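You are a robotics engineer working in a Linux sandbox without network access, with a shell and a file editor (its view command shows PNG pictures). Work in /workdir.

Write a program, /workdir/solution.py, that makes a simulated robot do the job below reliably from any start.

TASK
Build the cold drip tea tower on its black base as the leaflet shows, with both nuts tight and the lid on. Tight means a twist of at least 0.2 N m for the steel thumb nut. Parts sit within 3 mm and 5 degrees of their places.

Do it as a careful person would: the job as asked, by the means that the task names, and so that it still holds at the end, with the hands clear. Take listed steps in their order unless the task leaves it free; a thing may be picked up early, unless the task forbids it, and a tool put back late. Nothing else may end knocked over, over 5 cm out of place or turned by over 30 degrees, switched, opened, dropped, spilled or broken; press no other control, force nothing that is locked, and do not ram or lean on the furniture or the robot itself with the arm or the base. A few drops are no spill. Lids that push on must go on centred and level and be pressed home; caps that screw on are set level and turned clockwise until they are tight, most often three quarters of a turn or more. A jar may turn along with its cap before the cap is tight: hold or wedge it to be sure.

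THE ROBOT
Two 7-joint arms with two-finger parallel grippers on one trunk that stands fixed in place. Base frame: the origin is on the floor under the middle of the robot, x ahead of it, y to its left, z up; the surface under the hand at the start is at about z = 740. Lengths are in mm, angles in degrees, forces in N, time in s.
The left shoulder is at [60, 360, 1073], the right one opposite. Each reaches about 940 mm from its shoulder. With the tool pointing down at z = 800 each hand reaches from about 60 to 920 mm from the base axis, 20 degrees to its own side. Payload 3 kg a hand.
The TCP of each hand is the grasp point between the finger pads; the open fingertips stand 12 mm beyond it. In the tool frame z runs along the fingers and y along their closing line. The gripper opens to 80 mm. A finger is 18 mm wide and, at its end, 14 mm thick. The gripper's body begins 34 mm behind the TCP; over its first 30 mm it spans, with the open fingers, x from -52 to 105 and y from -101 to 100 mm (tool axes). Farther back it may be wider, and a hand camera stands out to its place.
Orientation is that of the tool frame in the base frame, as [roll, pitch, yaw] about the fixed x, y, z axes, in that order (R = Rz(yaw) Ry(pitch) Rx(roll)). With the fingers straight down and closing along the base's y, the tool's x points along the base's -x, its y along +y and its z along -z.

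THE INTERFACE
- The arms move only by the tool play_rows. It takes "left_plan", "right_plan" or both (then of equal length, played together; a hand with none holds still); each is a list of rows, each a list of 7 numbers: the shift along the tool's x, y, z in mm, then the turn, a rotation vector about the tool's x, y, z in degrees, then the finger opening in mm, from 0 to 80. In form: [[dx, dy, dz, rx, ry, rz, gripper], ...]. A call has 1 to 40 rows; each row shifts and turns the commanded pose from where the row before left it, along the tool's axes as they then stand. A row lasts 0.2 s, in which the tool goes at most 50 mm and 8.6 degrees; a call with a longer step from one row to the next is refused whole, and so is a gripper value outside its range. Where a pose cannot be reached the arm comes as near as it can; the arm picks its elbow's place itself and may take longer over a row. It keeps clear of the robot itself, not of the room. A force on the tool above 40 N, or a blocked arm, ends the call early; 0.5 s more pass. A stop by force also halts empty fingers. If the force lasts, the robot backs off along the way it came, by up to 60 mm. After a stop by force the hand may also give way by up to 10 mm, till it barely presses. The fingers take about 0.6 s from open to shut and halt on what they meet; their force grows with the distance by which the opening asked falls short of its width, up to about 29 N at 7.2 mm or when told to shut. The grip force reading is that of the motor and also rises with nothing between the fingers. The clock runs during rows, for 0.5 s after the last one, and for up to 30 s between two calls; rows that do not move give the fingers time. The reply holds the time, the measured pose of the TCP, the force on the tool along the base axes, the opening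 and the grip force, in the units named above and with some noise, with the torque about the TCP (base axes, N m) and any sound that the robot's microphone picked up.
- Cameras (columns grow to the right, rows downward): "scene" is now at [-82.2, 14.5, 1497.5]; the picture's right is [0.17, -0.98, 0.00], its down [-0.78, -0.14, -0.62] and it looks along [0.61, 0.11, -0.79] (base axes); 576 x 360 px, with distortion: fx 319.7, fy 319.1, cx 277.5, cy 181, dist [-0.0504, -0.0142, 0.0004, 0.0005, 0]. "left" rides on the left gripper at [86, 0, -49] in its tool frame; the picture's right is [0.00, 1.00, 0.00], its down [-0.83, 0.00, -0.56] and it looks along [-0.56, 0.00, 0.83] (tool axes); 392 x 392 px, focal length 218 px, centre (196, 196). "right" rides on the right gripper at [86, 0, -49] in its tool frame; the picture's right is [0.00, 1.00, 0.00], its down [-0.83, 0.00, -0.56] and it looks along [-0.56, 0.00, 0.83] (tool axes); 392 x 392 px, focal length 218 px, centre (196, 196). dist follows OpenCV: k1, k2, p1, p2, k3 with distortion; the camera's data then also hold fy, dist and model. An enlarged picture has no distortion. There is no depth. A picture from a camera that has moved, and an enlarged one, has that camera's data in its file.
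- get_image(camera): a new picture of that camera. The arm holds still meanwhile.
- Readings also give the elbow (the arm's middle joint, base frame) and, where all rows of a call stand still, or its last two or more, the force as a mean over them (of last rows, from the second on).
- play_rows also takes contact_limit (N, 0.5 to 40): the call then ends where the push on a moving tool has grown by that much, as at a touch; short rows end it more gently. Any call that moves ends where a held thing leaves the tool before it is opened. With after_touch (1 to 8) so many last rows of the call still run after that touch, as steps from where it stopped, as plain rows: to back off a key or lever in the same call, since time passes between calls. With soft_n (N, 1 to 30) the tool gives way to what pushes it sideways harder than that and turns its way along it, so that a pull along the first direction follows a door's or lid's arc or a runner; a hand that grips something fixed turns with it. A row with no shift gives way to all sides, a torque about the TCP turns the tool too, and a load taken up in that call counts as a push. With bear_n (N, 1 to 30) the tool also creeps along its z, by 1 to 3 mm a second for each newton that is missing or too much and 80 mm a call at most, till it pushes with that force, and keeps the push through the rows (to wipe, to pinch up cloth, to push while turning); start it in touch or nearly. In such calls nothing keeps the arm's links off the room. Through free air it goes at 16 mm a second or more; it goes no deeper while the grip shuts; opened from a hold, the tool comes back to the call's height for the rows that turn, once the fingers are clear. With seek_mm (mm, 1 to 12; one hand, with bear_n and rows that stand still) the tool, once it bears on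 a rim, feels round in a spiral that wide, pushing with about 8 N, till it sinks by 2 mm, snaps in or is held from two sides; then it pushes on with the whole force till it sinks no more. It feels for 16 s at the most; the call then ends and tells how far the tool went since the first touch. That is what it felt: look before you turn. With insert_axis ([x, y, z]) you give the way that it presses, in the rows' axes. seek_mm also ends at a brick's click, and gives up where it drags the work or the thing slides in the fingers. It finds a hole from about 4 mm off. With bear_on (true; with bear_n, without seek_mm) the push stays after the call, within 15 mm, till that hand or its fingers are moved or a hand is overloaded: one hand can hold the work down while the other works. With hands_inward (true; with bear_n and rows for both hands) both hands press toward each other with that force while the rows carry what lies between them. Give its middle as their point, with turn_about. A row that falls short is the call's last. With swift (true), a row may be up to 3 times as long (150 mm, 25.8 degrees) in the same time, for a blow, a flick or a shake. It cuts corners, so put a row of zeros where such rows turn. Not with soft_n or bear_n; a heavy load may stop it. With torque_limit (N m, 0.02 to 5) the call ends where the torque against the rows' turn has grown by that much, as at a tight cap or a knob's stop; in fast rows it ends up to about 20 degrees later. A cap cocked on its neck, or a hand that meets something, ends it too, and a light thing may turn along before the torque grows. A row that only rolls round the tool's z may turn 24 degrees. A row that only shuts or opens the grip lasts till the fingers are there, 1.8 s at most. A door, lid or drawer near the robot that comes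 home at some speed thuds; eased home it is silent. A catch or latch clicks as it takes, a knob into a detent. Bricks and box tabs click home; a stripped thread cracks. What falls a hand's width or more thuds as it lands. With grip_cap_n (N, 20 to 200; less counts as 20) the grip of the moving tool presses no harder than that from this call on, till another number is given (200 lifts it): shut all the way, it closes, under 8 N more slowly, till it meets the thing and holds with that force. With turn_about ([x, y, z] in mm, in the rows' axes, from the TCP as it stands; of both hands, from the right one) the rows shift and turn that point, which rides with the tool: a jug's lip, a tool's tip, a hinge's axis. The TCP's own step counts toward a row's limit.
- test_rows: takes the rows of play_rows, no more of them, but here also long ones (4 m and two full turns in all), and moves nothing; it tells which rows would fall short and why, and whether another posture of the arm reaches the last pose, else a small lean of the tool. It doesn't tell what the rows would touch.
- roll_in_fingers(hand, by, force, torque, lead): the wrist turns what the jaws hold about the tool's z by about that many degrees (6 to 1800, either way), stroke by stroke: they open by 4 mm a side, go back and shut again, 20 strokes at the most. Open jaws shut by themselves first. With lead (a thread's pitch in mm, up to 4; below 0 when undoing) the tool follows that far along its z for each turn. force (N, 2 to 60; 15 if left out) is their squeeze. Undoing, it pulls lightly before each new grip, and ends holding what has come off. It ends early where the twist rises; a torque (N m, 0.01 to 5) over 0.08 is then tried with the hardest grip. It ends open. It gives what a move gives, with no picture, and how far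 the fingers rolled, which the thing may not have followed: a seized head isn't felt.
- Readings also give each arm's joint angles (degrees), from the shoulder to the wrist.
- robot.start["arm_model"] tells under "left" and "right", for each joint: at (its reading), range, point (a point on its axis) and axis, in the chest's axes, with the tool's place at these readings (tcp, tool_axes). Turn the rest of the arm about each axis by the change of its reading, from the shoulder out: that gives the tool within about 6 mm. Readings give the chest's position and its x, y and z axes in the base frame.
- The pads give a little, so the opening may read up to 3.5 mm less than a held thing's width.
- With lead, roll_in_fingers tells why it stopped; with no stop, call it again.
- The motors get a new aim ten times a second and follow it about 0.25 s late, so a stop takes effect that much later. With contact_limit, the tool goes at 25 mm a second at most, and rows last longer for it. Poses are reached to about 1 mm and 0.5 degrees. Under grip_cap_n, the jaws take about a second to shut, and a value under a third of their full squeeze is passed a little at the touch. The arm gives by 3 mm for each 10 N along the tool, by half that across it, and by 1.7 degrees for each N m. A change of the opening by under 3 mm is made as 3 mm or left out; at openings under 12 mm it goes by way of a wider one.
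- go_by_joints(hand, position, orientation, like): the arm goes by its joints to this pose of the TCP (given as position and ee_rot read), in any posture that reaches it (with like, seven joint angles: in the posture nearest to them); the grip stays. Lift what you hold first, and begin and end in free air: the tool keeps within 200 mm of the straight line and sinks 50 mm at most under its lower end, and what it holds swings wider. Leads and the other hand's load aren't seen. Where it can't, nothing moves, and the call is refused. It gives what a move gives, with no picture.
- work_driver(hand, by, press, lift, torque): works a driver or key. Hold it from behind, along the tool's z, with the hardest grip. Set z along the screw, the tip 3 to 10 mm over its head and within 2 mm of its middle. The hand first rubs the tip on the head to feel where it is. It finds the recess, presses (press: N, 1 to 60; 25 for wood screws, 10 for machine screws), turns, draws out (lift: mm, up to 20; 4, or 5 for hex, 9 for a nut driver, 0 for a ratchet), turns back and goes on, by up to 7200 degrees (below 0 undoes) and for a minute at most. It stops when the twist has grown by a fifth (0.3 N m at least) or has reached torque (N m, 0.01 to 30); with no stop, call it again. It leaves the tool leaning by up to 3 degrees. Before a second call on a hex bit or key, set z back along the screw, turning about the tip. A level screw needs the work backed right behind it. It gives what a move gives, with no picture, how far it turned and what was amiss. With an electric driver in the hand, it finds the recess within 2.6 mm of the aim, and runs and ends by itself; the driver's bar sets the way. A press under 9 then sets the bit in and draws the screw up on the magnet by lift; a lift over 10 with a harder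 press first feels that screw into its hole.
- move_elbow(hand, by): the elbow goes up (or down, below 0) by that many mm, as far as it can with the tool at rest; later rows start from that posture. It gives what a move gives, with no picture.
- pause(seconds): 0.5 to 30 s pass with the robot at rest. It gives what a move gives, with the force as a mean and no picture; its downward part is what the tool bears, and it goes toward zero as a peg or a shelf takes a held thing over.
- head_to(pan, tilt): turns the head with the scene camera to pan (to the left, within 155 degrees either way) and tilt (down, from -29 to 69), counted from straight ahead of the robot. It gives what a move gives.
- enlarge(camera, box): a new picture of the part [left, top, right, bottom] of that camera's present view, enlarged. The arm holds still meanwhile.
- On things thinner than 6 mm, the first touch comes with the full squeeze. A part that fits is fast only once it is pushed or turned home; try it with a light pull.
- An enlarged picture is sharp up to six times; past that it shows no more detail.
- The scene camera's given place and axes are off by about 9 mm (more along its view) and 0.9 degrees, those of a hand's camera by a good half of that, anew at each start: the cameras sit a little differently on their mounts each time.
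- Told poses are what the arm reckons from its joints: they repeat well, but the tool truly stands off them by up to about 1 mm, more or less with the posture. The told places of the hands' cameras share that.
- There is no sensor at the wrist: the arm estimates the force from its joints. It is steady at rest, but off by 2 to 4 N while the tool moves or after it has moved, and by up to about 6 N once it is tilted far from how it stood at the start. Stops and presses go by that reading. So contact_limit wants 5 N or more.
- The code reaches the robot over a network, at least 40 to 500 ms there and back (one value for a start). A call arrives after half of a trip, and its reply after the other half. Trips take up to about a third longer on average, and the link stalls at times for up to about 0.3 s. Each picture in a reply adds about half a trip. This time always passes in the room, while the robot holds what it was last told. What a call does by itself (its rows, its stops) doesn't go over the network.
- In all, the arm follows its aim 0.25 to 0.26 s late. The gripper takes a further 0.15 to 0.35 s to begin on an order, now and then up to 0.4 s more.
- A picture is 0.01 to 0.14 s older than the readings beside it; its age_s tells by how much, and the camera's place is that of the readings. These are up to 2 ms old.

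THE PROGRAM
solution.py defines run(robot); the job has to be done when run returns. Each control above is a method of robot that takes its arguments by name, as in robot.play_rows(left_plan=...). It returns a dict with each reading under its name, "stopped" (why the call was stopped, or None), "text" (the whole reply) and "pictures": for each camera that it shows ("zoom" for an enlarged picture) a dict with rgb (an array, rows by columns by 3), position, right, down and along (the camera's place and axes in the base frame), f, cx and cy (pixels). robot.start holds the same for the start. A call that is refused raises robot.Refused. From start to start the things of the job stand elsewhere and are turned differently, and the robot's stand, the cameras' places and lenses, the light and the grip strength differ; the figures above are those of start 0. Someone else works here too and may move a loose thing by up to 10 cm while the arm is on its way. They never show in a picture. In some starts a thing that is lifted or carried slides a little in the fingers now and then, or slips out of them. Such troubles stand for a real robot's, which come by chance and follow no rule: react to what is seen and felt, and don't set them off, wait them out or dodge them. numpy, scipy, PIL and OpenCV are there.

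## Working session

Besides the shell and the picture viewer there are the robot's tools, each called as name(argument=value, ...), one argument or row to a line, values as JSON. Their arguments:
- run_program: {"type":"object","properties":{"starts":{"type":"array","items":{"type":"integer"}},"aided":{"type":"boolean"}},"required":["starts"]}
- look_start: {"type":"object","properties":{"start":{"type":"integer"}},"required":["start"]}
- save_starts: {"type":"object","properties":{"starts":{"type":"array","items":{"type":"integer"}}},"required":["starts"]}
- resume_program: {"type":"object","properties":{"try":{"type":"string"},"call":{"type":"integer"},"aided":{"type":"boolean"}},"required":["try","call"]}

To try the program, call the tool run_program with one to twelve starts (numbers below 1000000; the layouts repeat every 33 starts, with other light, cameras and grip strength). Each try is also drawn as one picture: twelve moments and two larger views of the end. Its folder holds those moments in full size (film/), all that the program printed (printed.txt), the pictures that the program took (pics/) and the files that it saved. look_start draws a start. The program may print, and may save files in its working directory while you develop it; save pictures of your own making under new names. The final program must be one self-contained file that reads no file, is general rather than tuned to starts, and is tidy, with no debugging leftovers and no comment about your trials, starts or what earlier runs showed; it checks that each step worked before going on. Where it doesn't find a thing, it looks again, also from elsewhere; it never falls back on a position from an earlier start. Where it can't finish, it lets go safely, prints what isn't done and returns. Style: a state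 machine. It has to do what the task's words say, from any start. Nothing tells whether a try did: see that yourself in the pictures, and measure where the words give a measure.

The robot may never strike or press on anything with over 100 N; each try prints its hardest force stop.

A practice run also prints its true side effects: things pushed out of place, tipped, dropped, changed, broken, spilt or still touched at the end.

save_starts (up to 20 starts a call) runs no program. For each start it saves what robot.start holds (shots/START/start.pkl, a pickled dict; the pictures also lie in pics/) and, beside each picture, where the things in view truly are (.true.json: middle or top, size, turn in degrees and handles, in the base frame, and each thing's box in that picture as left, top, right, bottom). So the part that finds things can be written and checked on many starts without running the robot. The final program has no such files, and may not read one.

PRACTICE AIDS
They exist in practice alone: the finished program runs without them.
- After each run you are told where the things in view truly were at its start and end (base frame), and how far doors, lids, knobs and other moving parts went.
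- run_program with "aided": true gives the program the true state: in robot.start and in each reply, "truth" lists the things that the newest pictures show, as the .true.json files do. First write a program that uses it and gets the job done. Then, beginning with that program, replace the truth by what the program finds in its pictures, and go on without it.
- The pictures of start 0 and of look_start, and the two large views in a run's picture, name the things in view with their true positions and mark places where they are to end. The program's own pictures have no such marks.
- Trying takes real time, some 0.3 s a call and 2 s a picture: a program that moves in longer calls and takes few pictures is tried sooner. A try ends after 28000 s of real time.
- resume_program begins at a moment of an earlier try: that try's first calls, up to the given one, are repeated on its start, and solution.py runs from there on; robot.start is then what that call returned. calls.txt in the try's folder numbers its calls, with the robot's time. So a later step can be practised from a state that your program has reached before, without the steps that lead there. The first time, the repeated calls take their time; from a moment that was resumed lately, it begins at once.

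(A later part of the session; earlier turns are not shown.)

run_program(
  starts=[107,111,112,113,114,115,116,117],
  aided=true,
)

```text
start 107: the program ran to its end; ended at 1705 s after 871 calls; force stops 0; side effects: tt sieve is still touched; picture: runs/035_start107/film.png
truly, at the start (base frame, mm): tea tower base middle [522.0, 168.0, 852.0], turned -175.0 degrees; amber tea flask middle [764.0, 254.0, 773.0], turned 162.0 degrees; green leaf glass middle [725.0, -63.0, 778.0], turned 23.0 degrees; blue water glass middle [286.0, 133.0, 786.0], turned -10.0 degrees; dark lower shelf middle [413.0, -33.0, 747.0], turned -42.0 degrees; pale upper shelf middle [818.0, 59.0, 747.0], turned 0.0 degrees; leaf sieve middle [280.0, 298.0, 769.0], turned 56.0 degrees; wooden tower lid middle [405.0, 338.0, 756.0], turned -105.0 degrees; steel thumb nut middle [666.0, 254.0, 748.0], turned -82.0 degrees; steel thumb nut middle [579.0, 10.0, 748.0], turned 169.0 degrees; tea tower leaflet middle [691.0, 434.0, 873.0], turned -6.0 degrees
truly, at the end (base frame, mm): tea tower base middle [522.0, 168.0, 852.0], turned -175.0 degrees; green leaf glass middle [523.0, 168.0, 874.0], turned 165.0 degrees; blue water glass middle [286.0, 133.0, 786.0], turned -10.0 degrees; dark lower shelf middle [522.0, 167.0, 851.0], turned 5.0 degrees; pale upper shelf middle [818.0, 59.0, 747.0], turned 0.0 degrees; leaf sieve middle [168.0, 310.0, 716.0], turned 111.0 degrees; wooden tower lid middle [405.0, 338.0, 756.0], turned -105.0 degrees; steel thumb nut middle [666.0, 254.0, 748.0], turned -82.0 degrees; steel thumb nut middle [579.0, 10.0, 748.0], turned 169.0 degrees
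INJECTED DROP sieve tilt 23
set_down, sieve: the part has left the fingers
survey, sieve: the sieve is not seen
look_around, sieve: the part is not where it was
survey, sieve: the sieve is not seen
look_around, sieve: the part is not where it was
survey, sieve: the sieve is not seen
look_around, sieve: the part is not where it was
Not done; these are not in the tower: sieve, pale shelf, first nut, second nut, blue glass, lid.
calls 871 pics 306 t 1704 cpu 1331

start 111: the program ran to its end; ended at 1202 s after 618 calls; force stops 0; side effects: none; picture: runs/035_start111/film.png
truly, at the start (base frame, mm): tea tower base middle [562.0, 14.0, 852.0], turned 125.0 degrees; amber tea flask middle [800.0, -165.0, 773.0], turned -91.0 degrees; green leaf glass middle [815.0, -73.0, 778.0], turned 85.0 degrees; blue water glass middle [411.0, 175.0, 786.0], turned 75.0 degrees; dark lower shelf middle [713.0, 2.0, 747.0], turned 89.0 degrees; pale upper shelf middle [794.0, 144.0, 747.0], turned 9.0 degrees; leaf sieve middle [648.0, 169.0, 769.0], turned -129.0 degrees; wooden tower lid middle [698.0, -173.0, 756.0], turned 160.0 degrees; steel thumb nut middle [601.0, -169.0, 748.0], turned -61.0 degrees; steel thumb nut middle [430.0, -3.0, 748.0], turned 103.0 degrees; tea tower leaflet middle [745.0, 327.0, 873.0], turned -2.0 degrees
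truly, at the end (base frame, mm): tea tower base middle [562.0, 14.0, 852.0], turned 125.0 degrees; amber tea flask middle [562.0, 14.0, 797.0], turned -51.0 degrees; green leaf glass middle [563.0, 14.0, 874.0], turned 10.0 degrees; blue water glass middle [411.0, 175.0, 786.0], turned 75.0 degrees; dark lower shelf middle [563.0, 14.0, 851.0], turned -55.0 degrees; pale upper shelf middle [795.0, 144.0, 747.0], turned 9.0 degrees; leaf sieve middle [776.0, 108.0, 760.0], turned -107.0 degrees; wooden tower lid middle [698.0, -173.0, 756.0], turned 160.0 degrees; steel thumb nut middle [601.0, -169.0, 748.0], turned -61.0 degrees; steel thumb nut middle [430.0, -3.0, 748.0], turned 103.0 degrees; tea tower leaflet middle [745.0, 327.0, 873.0], turned -2.0 degrees; press screw middle [1030.0, 25.0, 781.0], turned 0.0 degrees; screw stand middle [1030.0, 25.0, 756.0], turned 0.0 degrees
INJECTED DROP sieve tilt -19
carry, sieve: the part has left the fingers
grasp, sieve: the fingers did not shut on the part
look_around, sieve: the part is not where it was
grasp, sieve: the fingers did not shut on the part
approach, sieve: the left arm has no free way
survey, sieve: the left arm has no free way
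finish, sieve: the left arm has no free way
Not done; these are not in the tower: sieve, pale shelf, first nut, second nut, blue glass, lid.
calls 618 pics 185 t 1202 cpu 457

start 112: the program ran to its end; ended at 2187 s after 1028 calls; force stops 0; side effects: tt nut1 on the floor; picture: runs/035_start112/film.png
truly, at the start (base frame, mm): tea tower base middle [480.0, -19.0, 852.0], turned -16.0 degrees; amber tea flask middle [857.0, 88.0, 773.0], turned -132.0 degrees; green leaf glass middle [894.0, -103.0, 778.0], turned 104.0 degrees; blue water glass middle [520.0, 115.0, 786.0], turned -15.0 degrees; dark lower shelf middle [643.0, -2.0, 747.0], turned 92.0 degrees; pale upper shelf middle [766.0, -182.0, 747.0], turned 86.0 degrees; leaf sieve middle [398.0, 191.0, 769.0], turned -112.0 degrees; wooden tower lid middle [438.0, -164.0, 756.0], turned -23.0 degrees; steel thumb nut middle [291.0, -66.0, 748.0], turned 76.0 degrees; steel thumb nut middle [624.0, -194.0, 748.0], turned -151.0 degrees; tea tower leaflet middle [656.0, 287.0, 873.0], turned 0.0 degrees
truly, at the end (base frame, mm): tea tower base middle [508.0, -26.0, 852.0], turned -14.0 degrees; amber tea flask middle [509.0, -26.0, 797.0], turned -171.0 degrees; green leaf glass middle [509.0, -27.0, 874.0], turned -138.0 degrees; blue water glass middle [520.0, 115.0, 786.0], turned -15.0 degrees; dark lower shelf middle [509.0, -26.0, 851.0], turned 165.0 degrees; pale upper shelf middle [508.0, -25.0, 943.0], turned 166.0 degrees; wooden tower lid middle [438.0, -164.0, 756.0], turned -23.0 degrees; steel thumb nut middle [570.0, -42.0, 958.0], turned -42.0 degrees
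INJECTED DROP sieve tilt 29
carry, sieve: the part has left the fingers
INJECTED DROP first tilt 25
carry, first nut: the part has left the fingers
INJECTED DROP second tilt -14
carry, second nut: the part has left the fingers
choose, second nut: neither hand can get at the part
lift, second nut: the part has left the fingers
Not done; these are not in the tower: second nut, blue glass, lid.
calls 1025 pics 309 t 2187 cpu 681

start 113: the program ran to its end; ended at 2345 s after 1087 calls; force stops 0; side effects: tt nut1 on the floor; picture: runs/035_start113/film.png
truly, at the start (base frame, mm): tea tower base middle [471.0, 47.0, 852.0], turned -15.0 degrees; amber tea flask middle [824.0, -122.0, 773.0], turned -158.0 degrees; green leaf glass middle [865.0, 44.0, 778.0], turned 46.0 degrees; blue water glass middle [637.0, 226.0, 786.0], turned 35.0 degrees; dark lower shelf middle [662.0, 82.0, 747.0], turned 90.0 degrees; pale upper shelf middle [742.0, 82.0, 747.0], turned -91.0 degrees; leaf sieve middle [294.0, 7.0, 769.0], turned -129.0 degrees; wooden tower lid middle [295.0, 289.0, 756.0], turned 96.0 degrees; steel thumb nut middle [651.0, -59.0, 748.0], turned -141.0 degrees; steel thumb nut middle [448.0, 165.0, 748.0], turned -11.0 degrees; tea tower leaflet middle [647.0, 397.0, 873.0], turned -2.0 degrees
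truly, at the end (base frame, mm): tea tower base middle [509.0, 31.0, 852.0], turned -5.0 degrees; green leaf glass middle [510.0, 30.0, 874.0], turned -68.0 degrees; blue water glass middle [637.0, 226.0, 786.0], turned 35.0 degrees; dark lower shelf middle [509.0, 30.0, 851.0], turned -5.0 degrees; pale upper shelf middle [509.0, 30.0, 943.0], turned -5.0 degrees; wooden tower lid middle [295.0, 289.0, 756.0], turned 96.0 degrees; steel thumb nut middle [572.0, 25.0, 958.0], turned -64.0 degrees
set_down, dark shelf: the part has left the fingers
INJECTED DROP sieve tilt -13
carry, sieve: the part has left the fingers
INJECTED DROP first tilt -27
carry, first nut: the part has left the fingers
look_around, first nut: the part is not where it was
look_around, second nut: the part is not where it was
choose, second nut: neither hand can get at the part
look_around, second nut: the part is not where it was
lift, second nut: the part has left the fingers
look_around, second nut: the part is not where it was
survey, second nut: the left arm has no free way
choose, second nut: neither hand can get at the part
look_around, second nut: the part is not where it was
Not done; these are not in the tower: second nut, blue glass, lid.
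calls 1087 pics 345 t 2345 cpu 1449

start 114: the program ran to its end; ended at 1995 s after 1010 calls; force stops 0; side effects: tt nut1 on the floor; picture: runs/035_start114/film.png
truly, at the start (base frame, mm): tea tower base middle [481.0, -99.0, 852.0], turned 2.0 degrees; amber tea flask middle [754.0, -192.0, 773.0], turned 160.0 degrees; green leaf glass middle [822.0, -85.0, 778.0], turned 87.0 degrees; blue water glass middle [350.0, -261.0, 786.0], turned 169.0 degrees; dark lower shelf middle [658.0, -95.0, 747.0], turned 82.0 degrees; pale upper shelf middle [720.0, -337.0, 747.0], turned -174.0 degrees; leaf sieve middle [500.0, 29.0, 769.0], turned 133.0 degrees; wooden tower lid middle [327.0, -43.0, 756.0], turned -48.0 degrees; steel thumb nut middle [517.0, -197.0, 748.0], turned 43.0 degrees; steel thumb nut middle [506.0, -320.0, 748.0], turned 87.0 degrees; tea tower leaflet middle [672.0, 185.0, 873.0], turned -3.0 degrees
truly, at the end (base frame, mm): tea tower base middle [481.0, -99.0, 852.0], turned 3.0 degrees; amber tea flask middle [482.0, -99.0, 797.0], turned -72.0 degrees; green leaf glass middle [480.0, -99.0, 874.0], turned 36.0 degrees; blue water glass middle [350.0, -261.0, 786.0], turned 169.0 degrees; dark lower shelf middle [481.0, -99.0, 851.0], turned 2.0 degrees; pale upper shelf middle [482.0, -98.0, 943.0], turned -177.0 degrees; leaf sieve middle [480.0, -99.0, 892.0], turned -159.0 degrees; wooden tower lid middle [327.0, -43.0, 756.0], turned -48.0 degrees; steel thumb nut middle [417.0, -102.0, 958.0], turned -58.0 degrees; steel thumb nut middle [1099.0, -285.0, 12.0], turned -55.0 degrees
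lift, sieve: the part has left the fingers
INJECTED DROP sieve tilt -4
carry, sieve: the part has left the fingers
INJECTED DROP first tilt 7
carry, first nut: the part has left the fingers
lift, first nut: the part has left the fingers
choose, second nut: neither hand can get at the part
look_around, second nut: the part is not where it was
choose, second nut: neither hand can get at the part
Not done; these are not in the tower: second nut, blue glass, lid.
calls 1010 pics 324 t 1994 cpu 992

start 115: the program ran to its end; ended at 2145 s after 1041 calls; force stops 0; side effects: none; picture: runs/035_start115/film.png
truly, at the start (base frame, mm): tea tower base middle [508.0, 85.0, 852.0], turned 1.0 degrees; amber tea flask middle [749.0, 19.0, 773.0], turned -79.0 degrees; green leaf glass middle [820.0, 142.0, 778.0], turned -180.0 degrees; blue water glass middle [348.0, 149.0, 786.0], turned 132.0 degrees; dark lower shelf middle [496.0, -132.0, 747.0], turned -94.0 degrees; pale upper shelf middle [812.0, -154.0, 747.0], turned -164.0 degrees; leaf sieve middle [450.0, 187.0, 769.0], turned 95.0 degrees; wooden tower lid middle [235.0, 12.0, 756.0], turned 151.0 degrees; steel thumb nut middle [617.0, -187.0, 748.0], turned 18.0 degrees; steel thumb nut middle [401.0, 253.0, 748.0], turned -69.0 degrees; tea tower leaflet middle [725.0, 383.0, 873.0], turned -9.0 degrees
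truly, at the end (base frame, mm): tea tower base middle [508.0, 85.0, 852.0], turned 1.0 degrees; amber tea flask middle [508.0, 84.0, 797.0], turned 119.0 degrees; green leaf glass middle [508.0, 84.0, 874.0], turned -134.0 degrees; blue water glass middle [348.0, 149.0, 786.0], turned 132.0 degrees; dark lower shelf middle [508.0, 85.0, 851.0], turned -180.0 degrees; pale upper shelf middle [812.0, -154.0, 747.0], turned -164.0 degrees; leaf sieve middle [426.0, 89.0, 778.0], turned -154.0 degrees; wooden tower lid middle [235.0, 12.0, 756.0], turned 151.0 degrees; steel thumb nut middle [617.0, -187.0, 748.0], turned 18.0 degrees; steel thumb nut middle [401.0, 253.0, 748.0], turned -69.0 degrees
INJECTED DROP sieve tilt -4
carry, sieve: the part has left the fingers
survey, sieve: the sieve is not seen
look_around, sieve: the part is not where it was
survey, sieve: the sieve is not seen
choose, sieve: neither hand can get at the part
Not done; these are not in the tower: sieve, pale shelf, first nut, second nut, blue glass, lid.
calls 1041 pics 375 t 2145 cpu 1504

start 116: the program ran to its end; ended at 1672 s after 842 calls; force stops 0; side effects: tt nut0 on the floor; picture: runs/035_start116/film.png
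truly, at the start (base frame, mm): tea tower base middle [450.0, 6.0, 852.0], turned -165.0 degrees; amber tea flask middle [889.0, -251.0, 773.0], turned 49.0 degrees; green leaf glass middle [798.0, -62.0, 778.0], turned -34.0 degrees; blue water glass middle [378.0, -162.0, 786.0], turned -177.0 degrees; dark lower shelf middle [799.0, 77.0, 747.0], turned -171.0 degrees; pale upper shelf middle [716.0, -187.0, 747.0], turned 172.0 degrees; leaf sieve middle [291.0, -11.0, 769.0], turned -60.0 degrees; wooden tower lid middle [287.0, -170.0, 756.0], turned 95.0 degrees; steel thumb nut middle [306.0, 200.0, 748.0], turned 164.0 degrees; steel thumb nut middle [449.0, -117.0, 748.0], turned 178.0 degrees; tea tower leaflet middle [599.0, 310.0, 873.0], turned 0.0 degrees
truly, at the end (base frame, mm): tea tower base middle [450.0, 6.0, 852.0], turned -165.0 degrees; amber tea flask middle [450.0, 6.0, 797.0], turned -135.0 degrees; green leaf glass middle [451.0, 7.0, 874.0], turned -175.0 degrees; blue water glass middle [378.0, -162.0, 786.0], turned -177.0 degrees; dark lower shelf middle [451.0, 6.0, 851.0], turned 15.0 degrees; pale upper shelf middle [450.0, 6.0, 943.0], turned 14.0 degrees; leaf sieve middle [449.0, 7.0, 892.0], turned 95.0 degrees; wooden tower lid middle [287.0, -170.0, 756.0], turned 95.0 degrees; steel thumb nut middle [578.0, 61.0, 11.0], turned -119.0 degrees; steel thumb nut middle [449.0, -117.0, 748.0], turned 178.0 degrees
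INJECTED DROP sieve tilt 5
carry, sieve: the part has left the fingers
INJECTED DROP first tilt 34
carry, first nut: the part has left the fingers
choose, first nut: neither hand can get at the part
Not done; these are not in the tower: first nut, second nut, blue glass, lid.
calls 842 pics 264 t 1672 cpu 516

start 117: the program ran to its end; ended at 1980 s after 953 calls; force stops 0; side effects: none; picture: runs/035_start117/film.png
truly, at the start (base frame, mm): tea tower base middle [560.0, 62.0, 852.0], turned -4.0 degrees; amber tea flask middle [721.0, -143.0, 773.0], turned 46.0 degrees; green leaf glass middle [756.0, 90.0, 778.0], turned 21.0 degrees; blue water glass middle [393.0, -106.0, 786.0], turned -17.0 degrees; dark lower shelf middle [539.0, -148.0, 747.0], turned -161.0 degrees; pale upper shelf middle [854.0, -19.0, 747.0], turned -163.0 degrees; leaf sieve middle [750.0, 194.0, 769.0], turned -168.0 degrees; wooden tower lid middle [613.0, 223.0, 756.0], turned 112.0 degrees; steel thumb nut middle [386.0, 213.0, 748.0], turned -135.0 degrees; steel thumb nut middle [425.0, 133.0, 748.0], turned -101.0 degrees; tea tower leaflet middle [804.0, 388.0, 873.0], turned -4.0 degrees
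truly, at the end (base frame, mm): tea tower base middle [560.0, 62.0, 852.0], turned -4.0 degrees; green leaf glass middle [560.0, 61.0, 874.0], turned 88.0 degrees; blue water glass middle [561.0, 61.0, 974.0], turned -19.0 degrees; dark lower shelf middle [560.0, 61.0, 851.0], turned 176.0 degrees; pale upper shelf middle [560.0, 62.0, 943.0], turned 176.0 degrees; wooden tower lid middle [560.0, 62.0, 1028.0], turned 96.0 degrees; steel thumb nut middle [496.0, 66.0, 958.0], turned -90.0 degrees
INJECTED DROP sieve tilt 14
carry, sieve: the part has left the fingers
set_down, pale shelf: the part has left the fingers
grasp, pale shelf: the hand met something on its way to the part
lift, pale shelf: the part has left the fingers
INJECTED DROP first tilt 5
carry, first nut: the part has left the fingers
INJECTED DROP second tilt 1
carry, second nut: the part has left the fingers
The tower is built.
calls 953 pics 264 t 1980 cpu 327
```

```bash
cd /workdir && ls && ls finals && wc -l src/*.py && ls runs | tail -30
```

```text
build.py
dev
finals
pics
runs
shots
solution.py
src
src_v1
start0
truth_all.txt
v
src_v2
src_v3
v1.py
v2.py
v3.py
   125 src/a_geometry.py
   355 src/b_shapes.py
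   473 src/c_vision.py
   340 src/d_arm.py
   201 src/e_scene.py
   293 src/f_planner.py
   471 src/g_task.py
  2258 total
025_start97
026_start72
026_start79
026_start81
026_start89
026_start90
026_start92
026_start95
033_start90
033_start95
034_start100
034_start101
034_start102
034_start103
034_start104
034_start105
034_start106
034_start107
034_start108
034_start109
034_start110
034_start99
035_start107
035_start111
035_start112
035_start113
035_start114
035_start115
035_start116
035_start117
```

```bash
cd /workdir && cat build.py && cat src/g_task.py
```

```text
"""python3 build.py [final] [quiet] [stop=state:part] [resume=runs/NNN_startS/sXXXX_state.pkl] [exp=file]"""
import sys,glob,pickle,re
opt=dict((a.split('=',1)+[1])[:2] for a in sys.argv[1:])
src='\n\n'.join(open(f).read().strip('\n')+'\n' for f in sorted(glob.glob('/workdir/src/*.py')))
if 'final' not in opt:
    res=None
    if 'resume' in opt:
        d=pickle.load(open(opt['resume'],'rb')); n=int(re.search(r'start(\d+)',opt['resume']).group(1))
        s=pickle.load(open(f'/workdir/shots/{n%33}/start.pkl','rb')); s.pop('pictures'); d['start']=s; res=pickle.dumps(d)
    src+=f"\nVERBOSE={'quiet' not in opt}\nSTOP_AT={tuple(opt['stop'].replace('+',' ').split(':')) if 'stop' in opt else None}\nRESUME={res!r}\n"
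    src+=f"DROP={opt['drop'].split(',') if 'drop' in opt else []}\nDROP_TILT={opt.get('tilt',20)}\n"
    src+=open('/workdir/dev/hooks.py').read()
    if 'exp' in opt: src+=open(opt['exp']).read()
open('/workdir/solution.py','w').write(src); compile(src,'solution.py','exec'); print(len(src.split('\n')),'lines')
# ---------------------------------------------------------------------------------------------
# The job
# ---------------------------------------------------------------------------------------------

class State(enum.Enum):
    """Each value is the name of the Builder's method for that state."""
    PARK = "park"
    FIND_BASE = "find_base"
    CALIBRATE = "calibrate"
    SURVEY = "survey"
    CHOOSE = "choose"
    APPROACH = "approach"
    GRASP = "grasp"
    LOOK_AROUND = "look_around"
    LIFT = "lift"
    SET_DOWN = "set_down"
    CARRY = "carry"
    ALIGN = "align"
    INSERT = "insert"
    TIGHTEN = "tighten"
    SETTLE = "settle"
    RELEASE = "release"
    CHECK = "check"
    RECOVER = "recover"
    ABANDON = "abandon"
    FINISH = "finish"
    DONE = "done"


OVER_PARTS, OVER_ALL = TABLE + 100, TABLE + 285
GAP = 7.0                   # between a part and its support, for the last look
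SLIDE = 4.0                 # how far the part may slide in the fingers after that look
NUT_TORQUE, NUT_PITCH = 0.35, 1.25
WELL_PLACED, PLACED = 1.8, 3.0
MOST_TROUBLES, MOST_PICKS, MOST_REGRIPS = 9, 24, 2      # for each part
MOST_ENDINGS = 4
# Where a part is aimed, try after try, beside the measured middle of its seat.
NUDGES = ((0, 0), (0, 0), (0.9, 0), (-0.5, 0.8), (-0.5, -0.8), (-1.7, 0), (0.9, 1.5), (0.9, -1.5))
QUARTERS = [(x, y, x + 220, y + 220) for x in (0, 172) for y in (0, 172)]
# Where a hand looks at the table from: x, y outwards on its own side, z, yaw inwards, tilt.
VIEWPOINTS = ((470, 220, 1230, 0, -15), (680, 150, 1120, 0, -15), (380, 330, 1120, 60, -5),
              (640, 300, 1120, 110, -5), (420, 60, 1130, -50, -10))


class Builder:
    """The state machine: each state is a method that returns the next state."""

    def __init__(self, robot):
        self.robot, self.scene = robot, Scene()
        self.arms = [Arm(robot, "left"), Arm(robot, "right")]
        self.planner = Planner(self.scene, self.arms)
        self.steps = list(STEPS)    # those still to do
        self.count = Counter()      # of the troubles and tries with the present part
        self.arm = self.pick = None
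        self.direct = False         # whether the pick takes the part straight into the tower
        self.tight = False          # whether the present part, if a nut, has reached its torque

    def run(self):
        state = State.PARK
        while state is not State.DONE:
            try:
                state = getattr(self, state.value)()
            except (Trouble, self.robot.Refused) as trouble:
                print(f"{state.value}, {self.step.part if self.steps else 'at the end'}: {trouble}")
                state = self.after_trouble(state)
        left = ", ".join(step.part for step in self.steps)
        print(f"Not done; these are not in the tower: {left}." if left else "The tower is built.")

    def after_trouble(self, state):
        if state in (State.ABANDON, State.FINISH):
            self.count["endings"] += 1
            return State.FINISH if self.count["endings"] < MOST_ENDINGS else State.DONE
        self.count["troubles"] += 1
        if self.count["troubles"] > MOST_TROUBLES:
            return State.ABANDON
        if state in (State.APPROACH, State.GRASP, State.LOOK_AROUND):
            self.planner.failed.append(self.pick)
        return state if state in (State.PARK, State.FIND_BASE, State.CALIBRATE) else State.RECOVER

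    @property
    def step(self):
        return self.steps[0]

    @property
    def is_nut(self):
        return self.step.part.endswith("nut")

    @property
    def is_shelf(self):
        return self.step.part.endswith("shelf")

    # ----- moving and looking

    def other(self, arm):
        return self.arms[arm is self.arms[0]]

    def floor(self):
        return OVER_PARTS if "leaflet" in self.scene.places else OVER_ALL

    def stow(self, arm):
        if apart(arm.pose, arm.home)[0] > 10:
            other = self.other(arm)
            cloud = np.vstack([cloud_of(self.scene.bodies()), other.chain.cloud(other.joints)])
            arm.travel(arm.home, cloud, self.floor())

    def travel(self, arm, goal):
        self.stow(self.other(arm))
        arm.travel(goal, self.planner.cloud(arm), self.floor())

    def back_off(self, arm):
        """Takes the hand and its load up, as far as the arm can, till they are clear of what is near."""
        near = "base" in self.scene.places and self.scene.over_base(arm.pose[:3, 3], 20)
        way = (self.scene.tower_top() + 23 if near else OVER_PARTS) - lowest(arm.pose, arm.corners())
        if arm.pose[2, 3] < OVER_ALL + 60:
            arm.glide(backed(arm.aim, max(way, 25.0)), 15.0)

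    def measure_load(self, view):
        """Finds out how the part sits in the fingers, and tells whether it is seen there."""
        fit = measure_held(view, self.arm.load)
        if fit.quality < 0.6:
            self.arm.refresh()
        if fit.quality > 0.4:
            self.arm.load = Body(self.arm.load.shape, fit.pose)
        return fit.quality > 0.4

    def load_in(self, view):
        """Measures the held part, and returns it where the picture shows it."""
        if not self.measure_load(view):
            raise Trouble("the part is not seen in the fingers")
        return Body(self.arm.load.shape, view.tool @ self.arm.load.pose)

    def locate_base(self, view, held=()):
        if not self.scene.locate("base", [view], held):
            raise Trouble("the base is not where it was")

    def over_seat(self, height):
        """The tool pose that holds the part's foot at this height over its support's."""
        shape, pose = self.arm.held
        return shape.aligned(self.scene.seat(self.step, height), pose) @ inverse(self.arm.load.pose)

    def height_of(self, z):
        return z - self.scene.places[self.step.support][2, 3]

    def foot_height(self):
        return self.height_of(self.arm.held.pose[2, 3])

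    def rest_height(self):
        """The lowest height to which the fingers can take the part's foot."""
        fingertips = self.height_of(lowest(self.arm.pose, finger_shape(0).corners))
        return max(self.step.seat, self.foot_height() - fingertips + self.step.rim + 1.2)

    # ----- getting ready

    def park(self):
        for arm in self.arms:
            arm.rise(max(0.0, OVER_ALL + 40 - arm.pose[2, 3]))
        for arm in self.arms:
            self.stow(arm)
        return State.FIND_BASE

    def find_base(self):
        camera = Camera()
        for pan, tilt in ((0, 50), (20, 45), (-20, 55)):
            self.robot.head_to(pan=pan, tilt=tilt)
            view = View(self.robot.get_image(camera="scene")["pictures"]["scene"], camera)
            for fit in Chart([view], [], cell=4.0).candidates(SHAPES["base"], 1):
                if fit.quality > SEEN:
                    self.scene.places["base"] = fit.pose
                    return State.CALIBRATE
        raise Trouble("the base is not seen")

    def calibrate(self):
        """Each hand's camera finds its own mount from pictures of the base."""
        for arm in self.arms:
            sightings, base, arm.camera.mount = [], self.scene.places["base"], np.eye(4)
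            for pose in self.planner.views_of_base(arm):
                self.travel(arm, pose)
                if not sightings:
                    chart = Chart([arm.look()], [], base[:2, 3] - 280, base[:2, 3] + 280)
                    fits = chart.candidates(SHAPES["base"], 1)
                    base = fits[0].pose if fits and fits[0].quality > SEEN else base
                view = arm.look(arm.frame_around(apply(base, ROUGH_BASE.corners * 1.15)))
                fit, sighting = sight_base(view, base, 25.0)
                if fit.quality > 0.6:
                    sightings.append(sighting)
                    base, miss = calibrate(arm.camera, sightings, base)
                    self.scene.places["base"] = base
            if len(sightings) < 4 or miss > 1.0:
                raise Trouble(f"the {arm.side} camera's pictures of the base do not agree")
        return State.SURVEY

    def survey(self):
        """Looks over the table, from one place after another, till every thing is found."""
        scene, part, views = self.scene, self.step.part, []
        for index, (x, y, z, yaw, tilt) in enumerate(VIEWPOINTS):
            for arm in self.arms[::-1]:
                self.travel(arm, tool_pose((x, y * arm.outwards, z), -yaw * arm.outwards, tilt))
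                views += [arm.look(box) for box in QUARTERS]
            views = [view for view in views if not view.camera.dazzled] or views
            # Fallen parts are harder to make out, so they are judged from more sides.
            if index >= scene.disturbed and scene.find_all(self.step, views):
                break
        for name in ("leaflet", part):
            if name not in scene.places:
                scene.mistakes.clear()
                raise Trouble(f"the {name} is not seen")
        return State.CHOOSE

    # ----- taking a part

    def choose(self):
        if self.step.part not in self.scene.places:
            return State.SURVEY
        self.count["picks"] += 1
        if self.count["picks"] > MOST_PICKS:
            return State.ABANDON
        self.pick, self.direct = self.planner.choose(self.step)
        self.arm = self.pick.arm
        return State.APPROACH

    def approach(self):
        """Comes over the part and looks whether it and its neighbours are as they were."""
        arm, scene = self.arm, self.scene
        planned = dict(scene.places)
        arm.set_fingers(self.pick.grip.opening)
        self.travel(arm, backed(self.pick.pose, self.pick.lift))
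        if not self.sight_part(scene.disturbed):
            return State.LOOK_AROUND
        scene.review([arm.look()])
        return State.GRASP if self.follow_part(planned) else State.CHOOSE

    def sight_part(self, may_have_fallen):
        """Measures the part from close by, and tells whether it is there."""
        name, scene = self.step.part, self.scene
        views = [self.arm.look_at(scene.body(name))]
        if not shown(views, scene.body(name), scene.bodies(name), 0.25):
            return True
        if may_have_fallen and not scene.in_seat(self.step, scene.places[name]):
            return scene.inspect(name, views)
        return scene.confirm(name, views)

    def follow_part(self, planned):
        """Moves the pick along with the part, and tells whether things are still much as planned."""
        before, now = planned[self.step.part], self.scene.places[self.step.part]
        turns = self.is_shelf or posture(now) == 1 or posture(now) != posture(before)
        change = now @ inverse(before) if turns else frame((now - before)[:3, 3])
        self.pick = self.pick._replace(pose=change @ self.pick.pose)
        moved = max(apart(pose, self.scene.places[name])[0] for name, pose in planned.items())
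        return max(moved, apart(change, np.eye(4))[1]) < 8

    def grasp(self):
        """Goes down to the part, with a look at it half way and one at the end, and shuts the fingers."""
        name, arm, scene = self.step.part, self.arm, self.scene
        arm.go(backed(self.pick.pose, self.pick.lift))
        up = way_out(self.pick.pose)
        for way, pace in ((35.0, 5.0), (0.0, 2.5)):
            if arm.lower([((arm.pose - self.pick.pose)[:3, 3] @ up - way, pace)], up=up):
                raise Trouble("the hand met something on its way to the part")
            planned = dict(scene.places)
            there = self.sight_part(scene.disturbed and way > 0)
            if not (there and self.follow_part(planned)):
                arm.go(backed(arm.aim, self.pick.lift - way), 25.0)
                return State.CHOOSE if there else State.LOOK_AROUND
            arm.steer(backed(self.pick.pose, way), tolerance=0.7, tries=2)
        # The fingers will centre the part between them, and leave it as it is in the other two ways.
        pose = SHAPES[name].aligned(scene.places[name], self.pick.pose)
        planned, found = inverse(self.pick.pose) @ pose, inverse(arm.pose) @ pose
        load = Body(SHAPES[name], shifted(planned, (found - planned)[:3, 3] * [1, 0, 1]))
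        if not arm.take(load, self.pick.grip):
            raise Trouble("the fingers did not shut on the part")
        del scene.places[name]
        scene.mistakes.clear()
        self.count["nudges"] = self.count["setbacks"] = 0
        return State.LIFT

    def look_around(self):
        """The part is not under the hand; it may have been moved."""
        name, scene = self.step.part, self.scene
        middle = apply(scene.places.pop(name), SHAPES[name].middle)
        scene.mistakes.append(middle)
        if not scene.find(name, [self.arm.look()], middle, scene.disturbed):
            raise Trouble("the part is not where it was")
        return State.CHOOSE

    def lift(self):
        """Lifts the part; one that has been taken again in its seat stays in there."""
        step, arm = self.step, self.arm
        if self.direct and self.scene.in_seat(step, arm.held.pose):
            if self.is_nut:
                return State.TIGHTEN
            arm.rise(2.0)
            self.load_in(arm.look_at(arm.held))
            return State.INSERT
        arm.go(backed(arm.aim, self.pick.lift), 25.0)
        return State.CARRY if self.direct else State.SET_DOWN

    def set_down(self):
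        """Puts the part on a free spot from which it can be taken anew."""
        step, arm, opening = self.step, self.arm, self.pick.grip.opening
        self.measure_load(arm.look_at(arm.held))
        rest = self.planner.relay(step, self.pick, arm.load, self.planner.seaters(step))
        if rest is None:
            raise Trouble("there is no free spot for the part")
        letting_go = rest.tool @ arm.load.pose
        self.travel(arm, backed(rest.tool, rest.lift))
        view = arm.look()
        doubt = 5 if self.measure_load(view) else 25
        self.scene.review([view], [arm.held])
        if overlap(Body(arm.load.shape, rest.pose), self.scene.bodies()) > -12:
            raise Trouble("the spot for the part is no longer free")
        goal, fingers = letting_go @ inverse(arm.load.pose), finger_shape(round(opening)).corners
        goal = shifted(goal, max(0.0, TABLE + 1.5 - lowest(goal, fingers)) * UP)
        arm.go(backed(goal, rest.lift))
        spare = min(4.0, lowest(goal, fingers) - TABLE - 1.5)
        arm.lower([(rest.lift - 1 - doubt, 5.0), (1 + doubt + spare, 0.8)], up=way_out(goal))
        if arm.pose[2, 3] > goal[2, 3] + doubt:
            raise Trouble("the part met something over the table")
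        self.scene.places[step.part] = rest.pose
        arm.let_go(opening)
        arm.go(backed(arm.aim, rest.lift), 25.0)
        return State.CHOOSE

    # ----- putting it into the tower

    def carry(self):
        """Brings the part over the tower and measures both."""
        step, arm, seat = self.step, self.arm, self.scene.seat(self.step)
        seated, merit = self.planner.seating(arm, step, inverse(arm.load.pose), self.pick.grip.width + 6)
        if not np.isfinite(merit) or not workable(seated):
            return State.SET_DOWN
        over = shifted(seated, (self.scene.tower_top() + 25 - seat[2, 3]) * UP)
        if self.is_shelf:
            # It would hide the posts, so it is held aside: away from the hand, or towards the arm.
            side = (seat - seated)[:3, 3] + (arm.chain.shoulder - seat[:3, 3]) / 100
            over = shifted(over, 77 * np.sign(side @ seat[:3, 1]) * seat[:3, 1])
        self.travel(arm, over)
        view = arm.look()
        self.locate_base(view, [self.load_in(view)])
        return State.ALIGN

    def align(self):
        """Holds the part just over its seat, looks at both, and steers the one over the other."""
        step, arm, scene = self.step, self.arm, self.scene
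        if self.foot_height() > step.entry + GAP + 3:
            arm.go(self.over_seat(max(step.entry + GAP, self.height_of(scene.tower_top() + 12))), 15.0)
            if arm.lower([(self.foot_height() - step.entry - GAP, 4.0)]):
                raise Trouble("the part met something over its place")
        corners = arm.load.shape.corners
        around = [apply(arm.held.pose, corners * [1.3, 1.3, 0.8]),
                  apply(scene.seat(step, step.entry - 8), corners * [1.3, 1.3, 0])]
        view = arm.look(arm.frame_around(np.vstack(around)))
        held = [self.load_in(view)]
        if not self.is_shelf and not scene.adjust(step.support, [view], held):
            self.locate_base(arm.look(), held)
        goal = shifted(self.over_seat(step.entry + GAP - 3), (*NUDGES[self.count["nudges"]], 0))
        if apart(arm.pose, goal)[0] > 12:
            raise Trouble("the part and its seat are far apart")
        arm.steer(goal, arm.load.pose[:3, 3])
        return State.INSERT

    def insert(self):
        """Lowers the part into its seat; if it catches, lifts it for another try."""
        step, arm, height = self.step, self.arm, self.foot_height()
        if self.is_nut:
            arm.lower([(height - step.seat, 0.7)])
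            if abs(self.foot_height() - step.entry) < 2.5:
                arm.feel_in()
            if self.foot_height() < step.entry - 2.5:
                return State.TIGHTEN
        else:
            inside, nearly = min(height, step.entry - 3), self.rest_height() + 2
            caught = arm.lower([(height - inside, 0.8), (inside - nearly, max(1.0, (inside - nearly) / 30))])
            home = self.rest_height() + SLIDE
            if caught and self.is_shelf and home < self.foot_height() < step.entry - 2:
                arm.feel_in()
            if self.foot_height() < home:
                return State.SETTLE
        self.count["nudges"] += 1
        if self.count["nudges"] >= len(NUDGES):
            self.count["nudges"] = 0
            raise Trouble("the part does not go in")
        arm.rise(step.entry + GAP - self.foot_height(), 6.0)
        return State.ALIGN

    def tighten(self):
        step, arm = self.step, self.arm
        self.scene.places[step.part] = self.scene.seat(step)
        deepest = arm.pose[2, 3] - (self.foot_height() - step.seat) - 2.5
        for _ in range(5):
            self.tight = arm.screw(NUT_TORQUE, NUT_PITCH)
            if arm.stopped or arm.pose[2, 3] < deepest:
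                break
        return State.RELEASE

    def settle(self):
        """Uses the seat's play to bring the part nearer to the tower's middle, and presses it home."""
        step, arm, rest = self.step, self.arm, self.rest_height()
        inwards = self.scene.place(step) - self.scene.seat(step)[:3, 3]
        arm.steer(shifted(self.over_seat(rest + 2), inwards / 2), arm.load.pose[:3, 3], tries=3)
        arm.lower([(self.foot_height() - rest + step.press / 2 * (rest <= step.seat), 0.6)], step.press)
        if self.foot_height() > rest + SLIDE:
            raise Trouble("the part does not go home")
        return State.RELEASE

    def release(self):
        step, arm = self.step, self.arm
        self.scene.places[step.part] = self.scene.seat(step)
        arm.let_go(self.pick.grip.width + (16 if step.rim else 6))
        arm.rise(max(45.0, self.scene.tower_top() + 35 - arm.pose[2, 3]), 15.0)
        if self.is_nut:
            arm.unwind()
        return State.CHECK

    def check(self):
        """Measures the part against the tower; one that sits badly or is not tight is taken again."""
        step, arm, scene = self.step, self.arm, self.scene
        self.locate_base(arm.look_at(*scene.tower()))
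        if not scene.find_in_tower(step, [arm.look_at(scene.body(step.part))]):
            raise Trouble("the part is not seen in its place")
        pose = scene.places[step.part]
        allowed = WELL_PLACED if self.count["regrips"] < MOST_REGRIPS else PLACED
        off = (pose[:3, 3] - scene.place(step)) * (UP if self.is_nut else 1)    # a thread centres its nut
        if length(off) > allowed or lean(pose) > 3 or self.is_nut and not self.tight:
            self.count["regrips"] += 1
            return State.CHOOSE
        scene.built.append(step.part)
        del self.steps[0]
        self.count, self.tight, self.planner.failed = Counter(), False, []
        return State.CHOOSE if self.steps else State.FINISH

    # ----- after a trouble, and at the end

    def recover(self):
        """Backs off; a part that is still held is tried again, any other is looked for anew."""
        step, arm, scene = self.step, self.arm, self.scene
        if arm is None:
            return State.SURVEY
        arm.refresh()
        if not arm.load:
            arm.set_fingers(max(arm.opening, self.pick.grip.width + 6))
        self.back_off(arm)
        if arm.load:
            self.count["setbacks"] += 1
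            return State.CARRY if self.direct and self.count["setbacks"] == 1 else State.SET_DOWN
        scene.disturbed = True
        scene.places.pop(step.part, None)
        if scene.over_base(arm.pose[:3, 3]):
            if scene.find_in_tower(step, [arm.look_at(Body(SHAPES[step.part], scene.seat(step)))]):
                return State.CHECK
        return State.SURVEY

    def abandon(self):
        """Gives the job up; a part that is still held is put on the table."""
        if self.arm and self.arm.load:
            self.back_off(self.arm)
            self.set_down()
        return State.FINISH

    def finish(self):
        for arm in self.arms:
            if arm.load:
                arm.lower([(lowest(arm.pose, arm.corners()) - TABLE + 3, 3.0)])
                arm.let_go(arm.width + 10)
            self.back_off(arm)
        for arm in self.arms:
            self.stow(arm)
        return State.DONE


def run(robot):
    Builder(robot).run()
```

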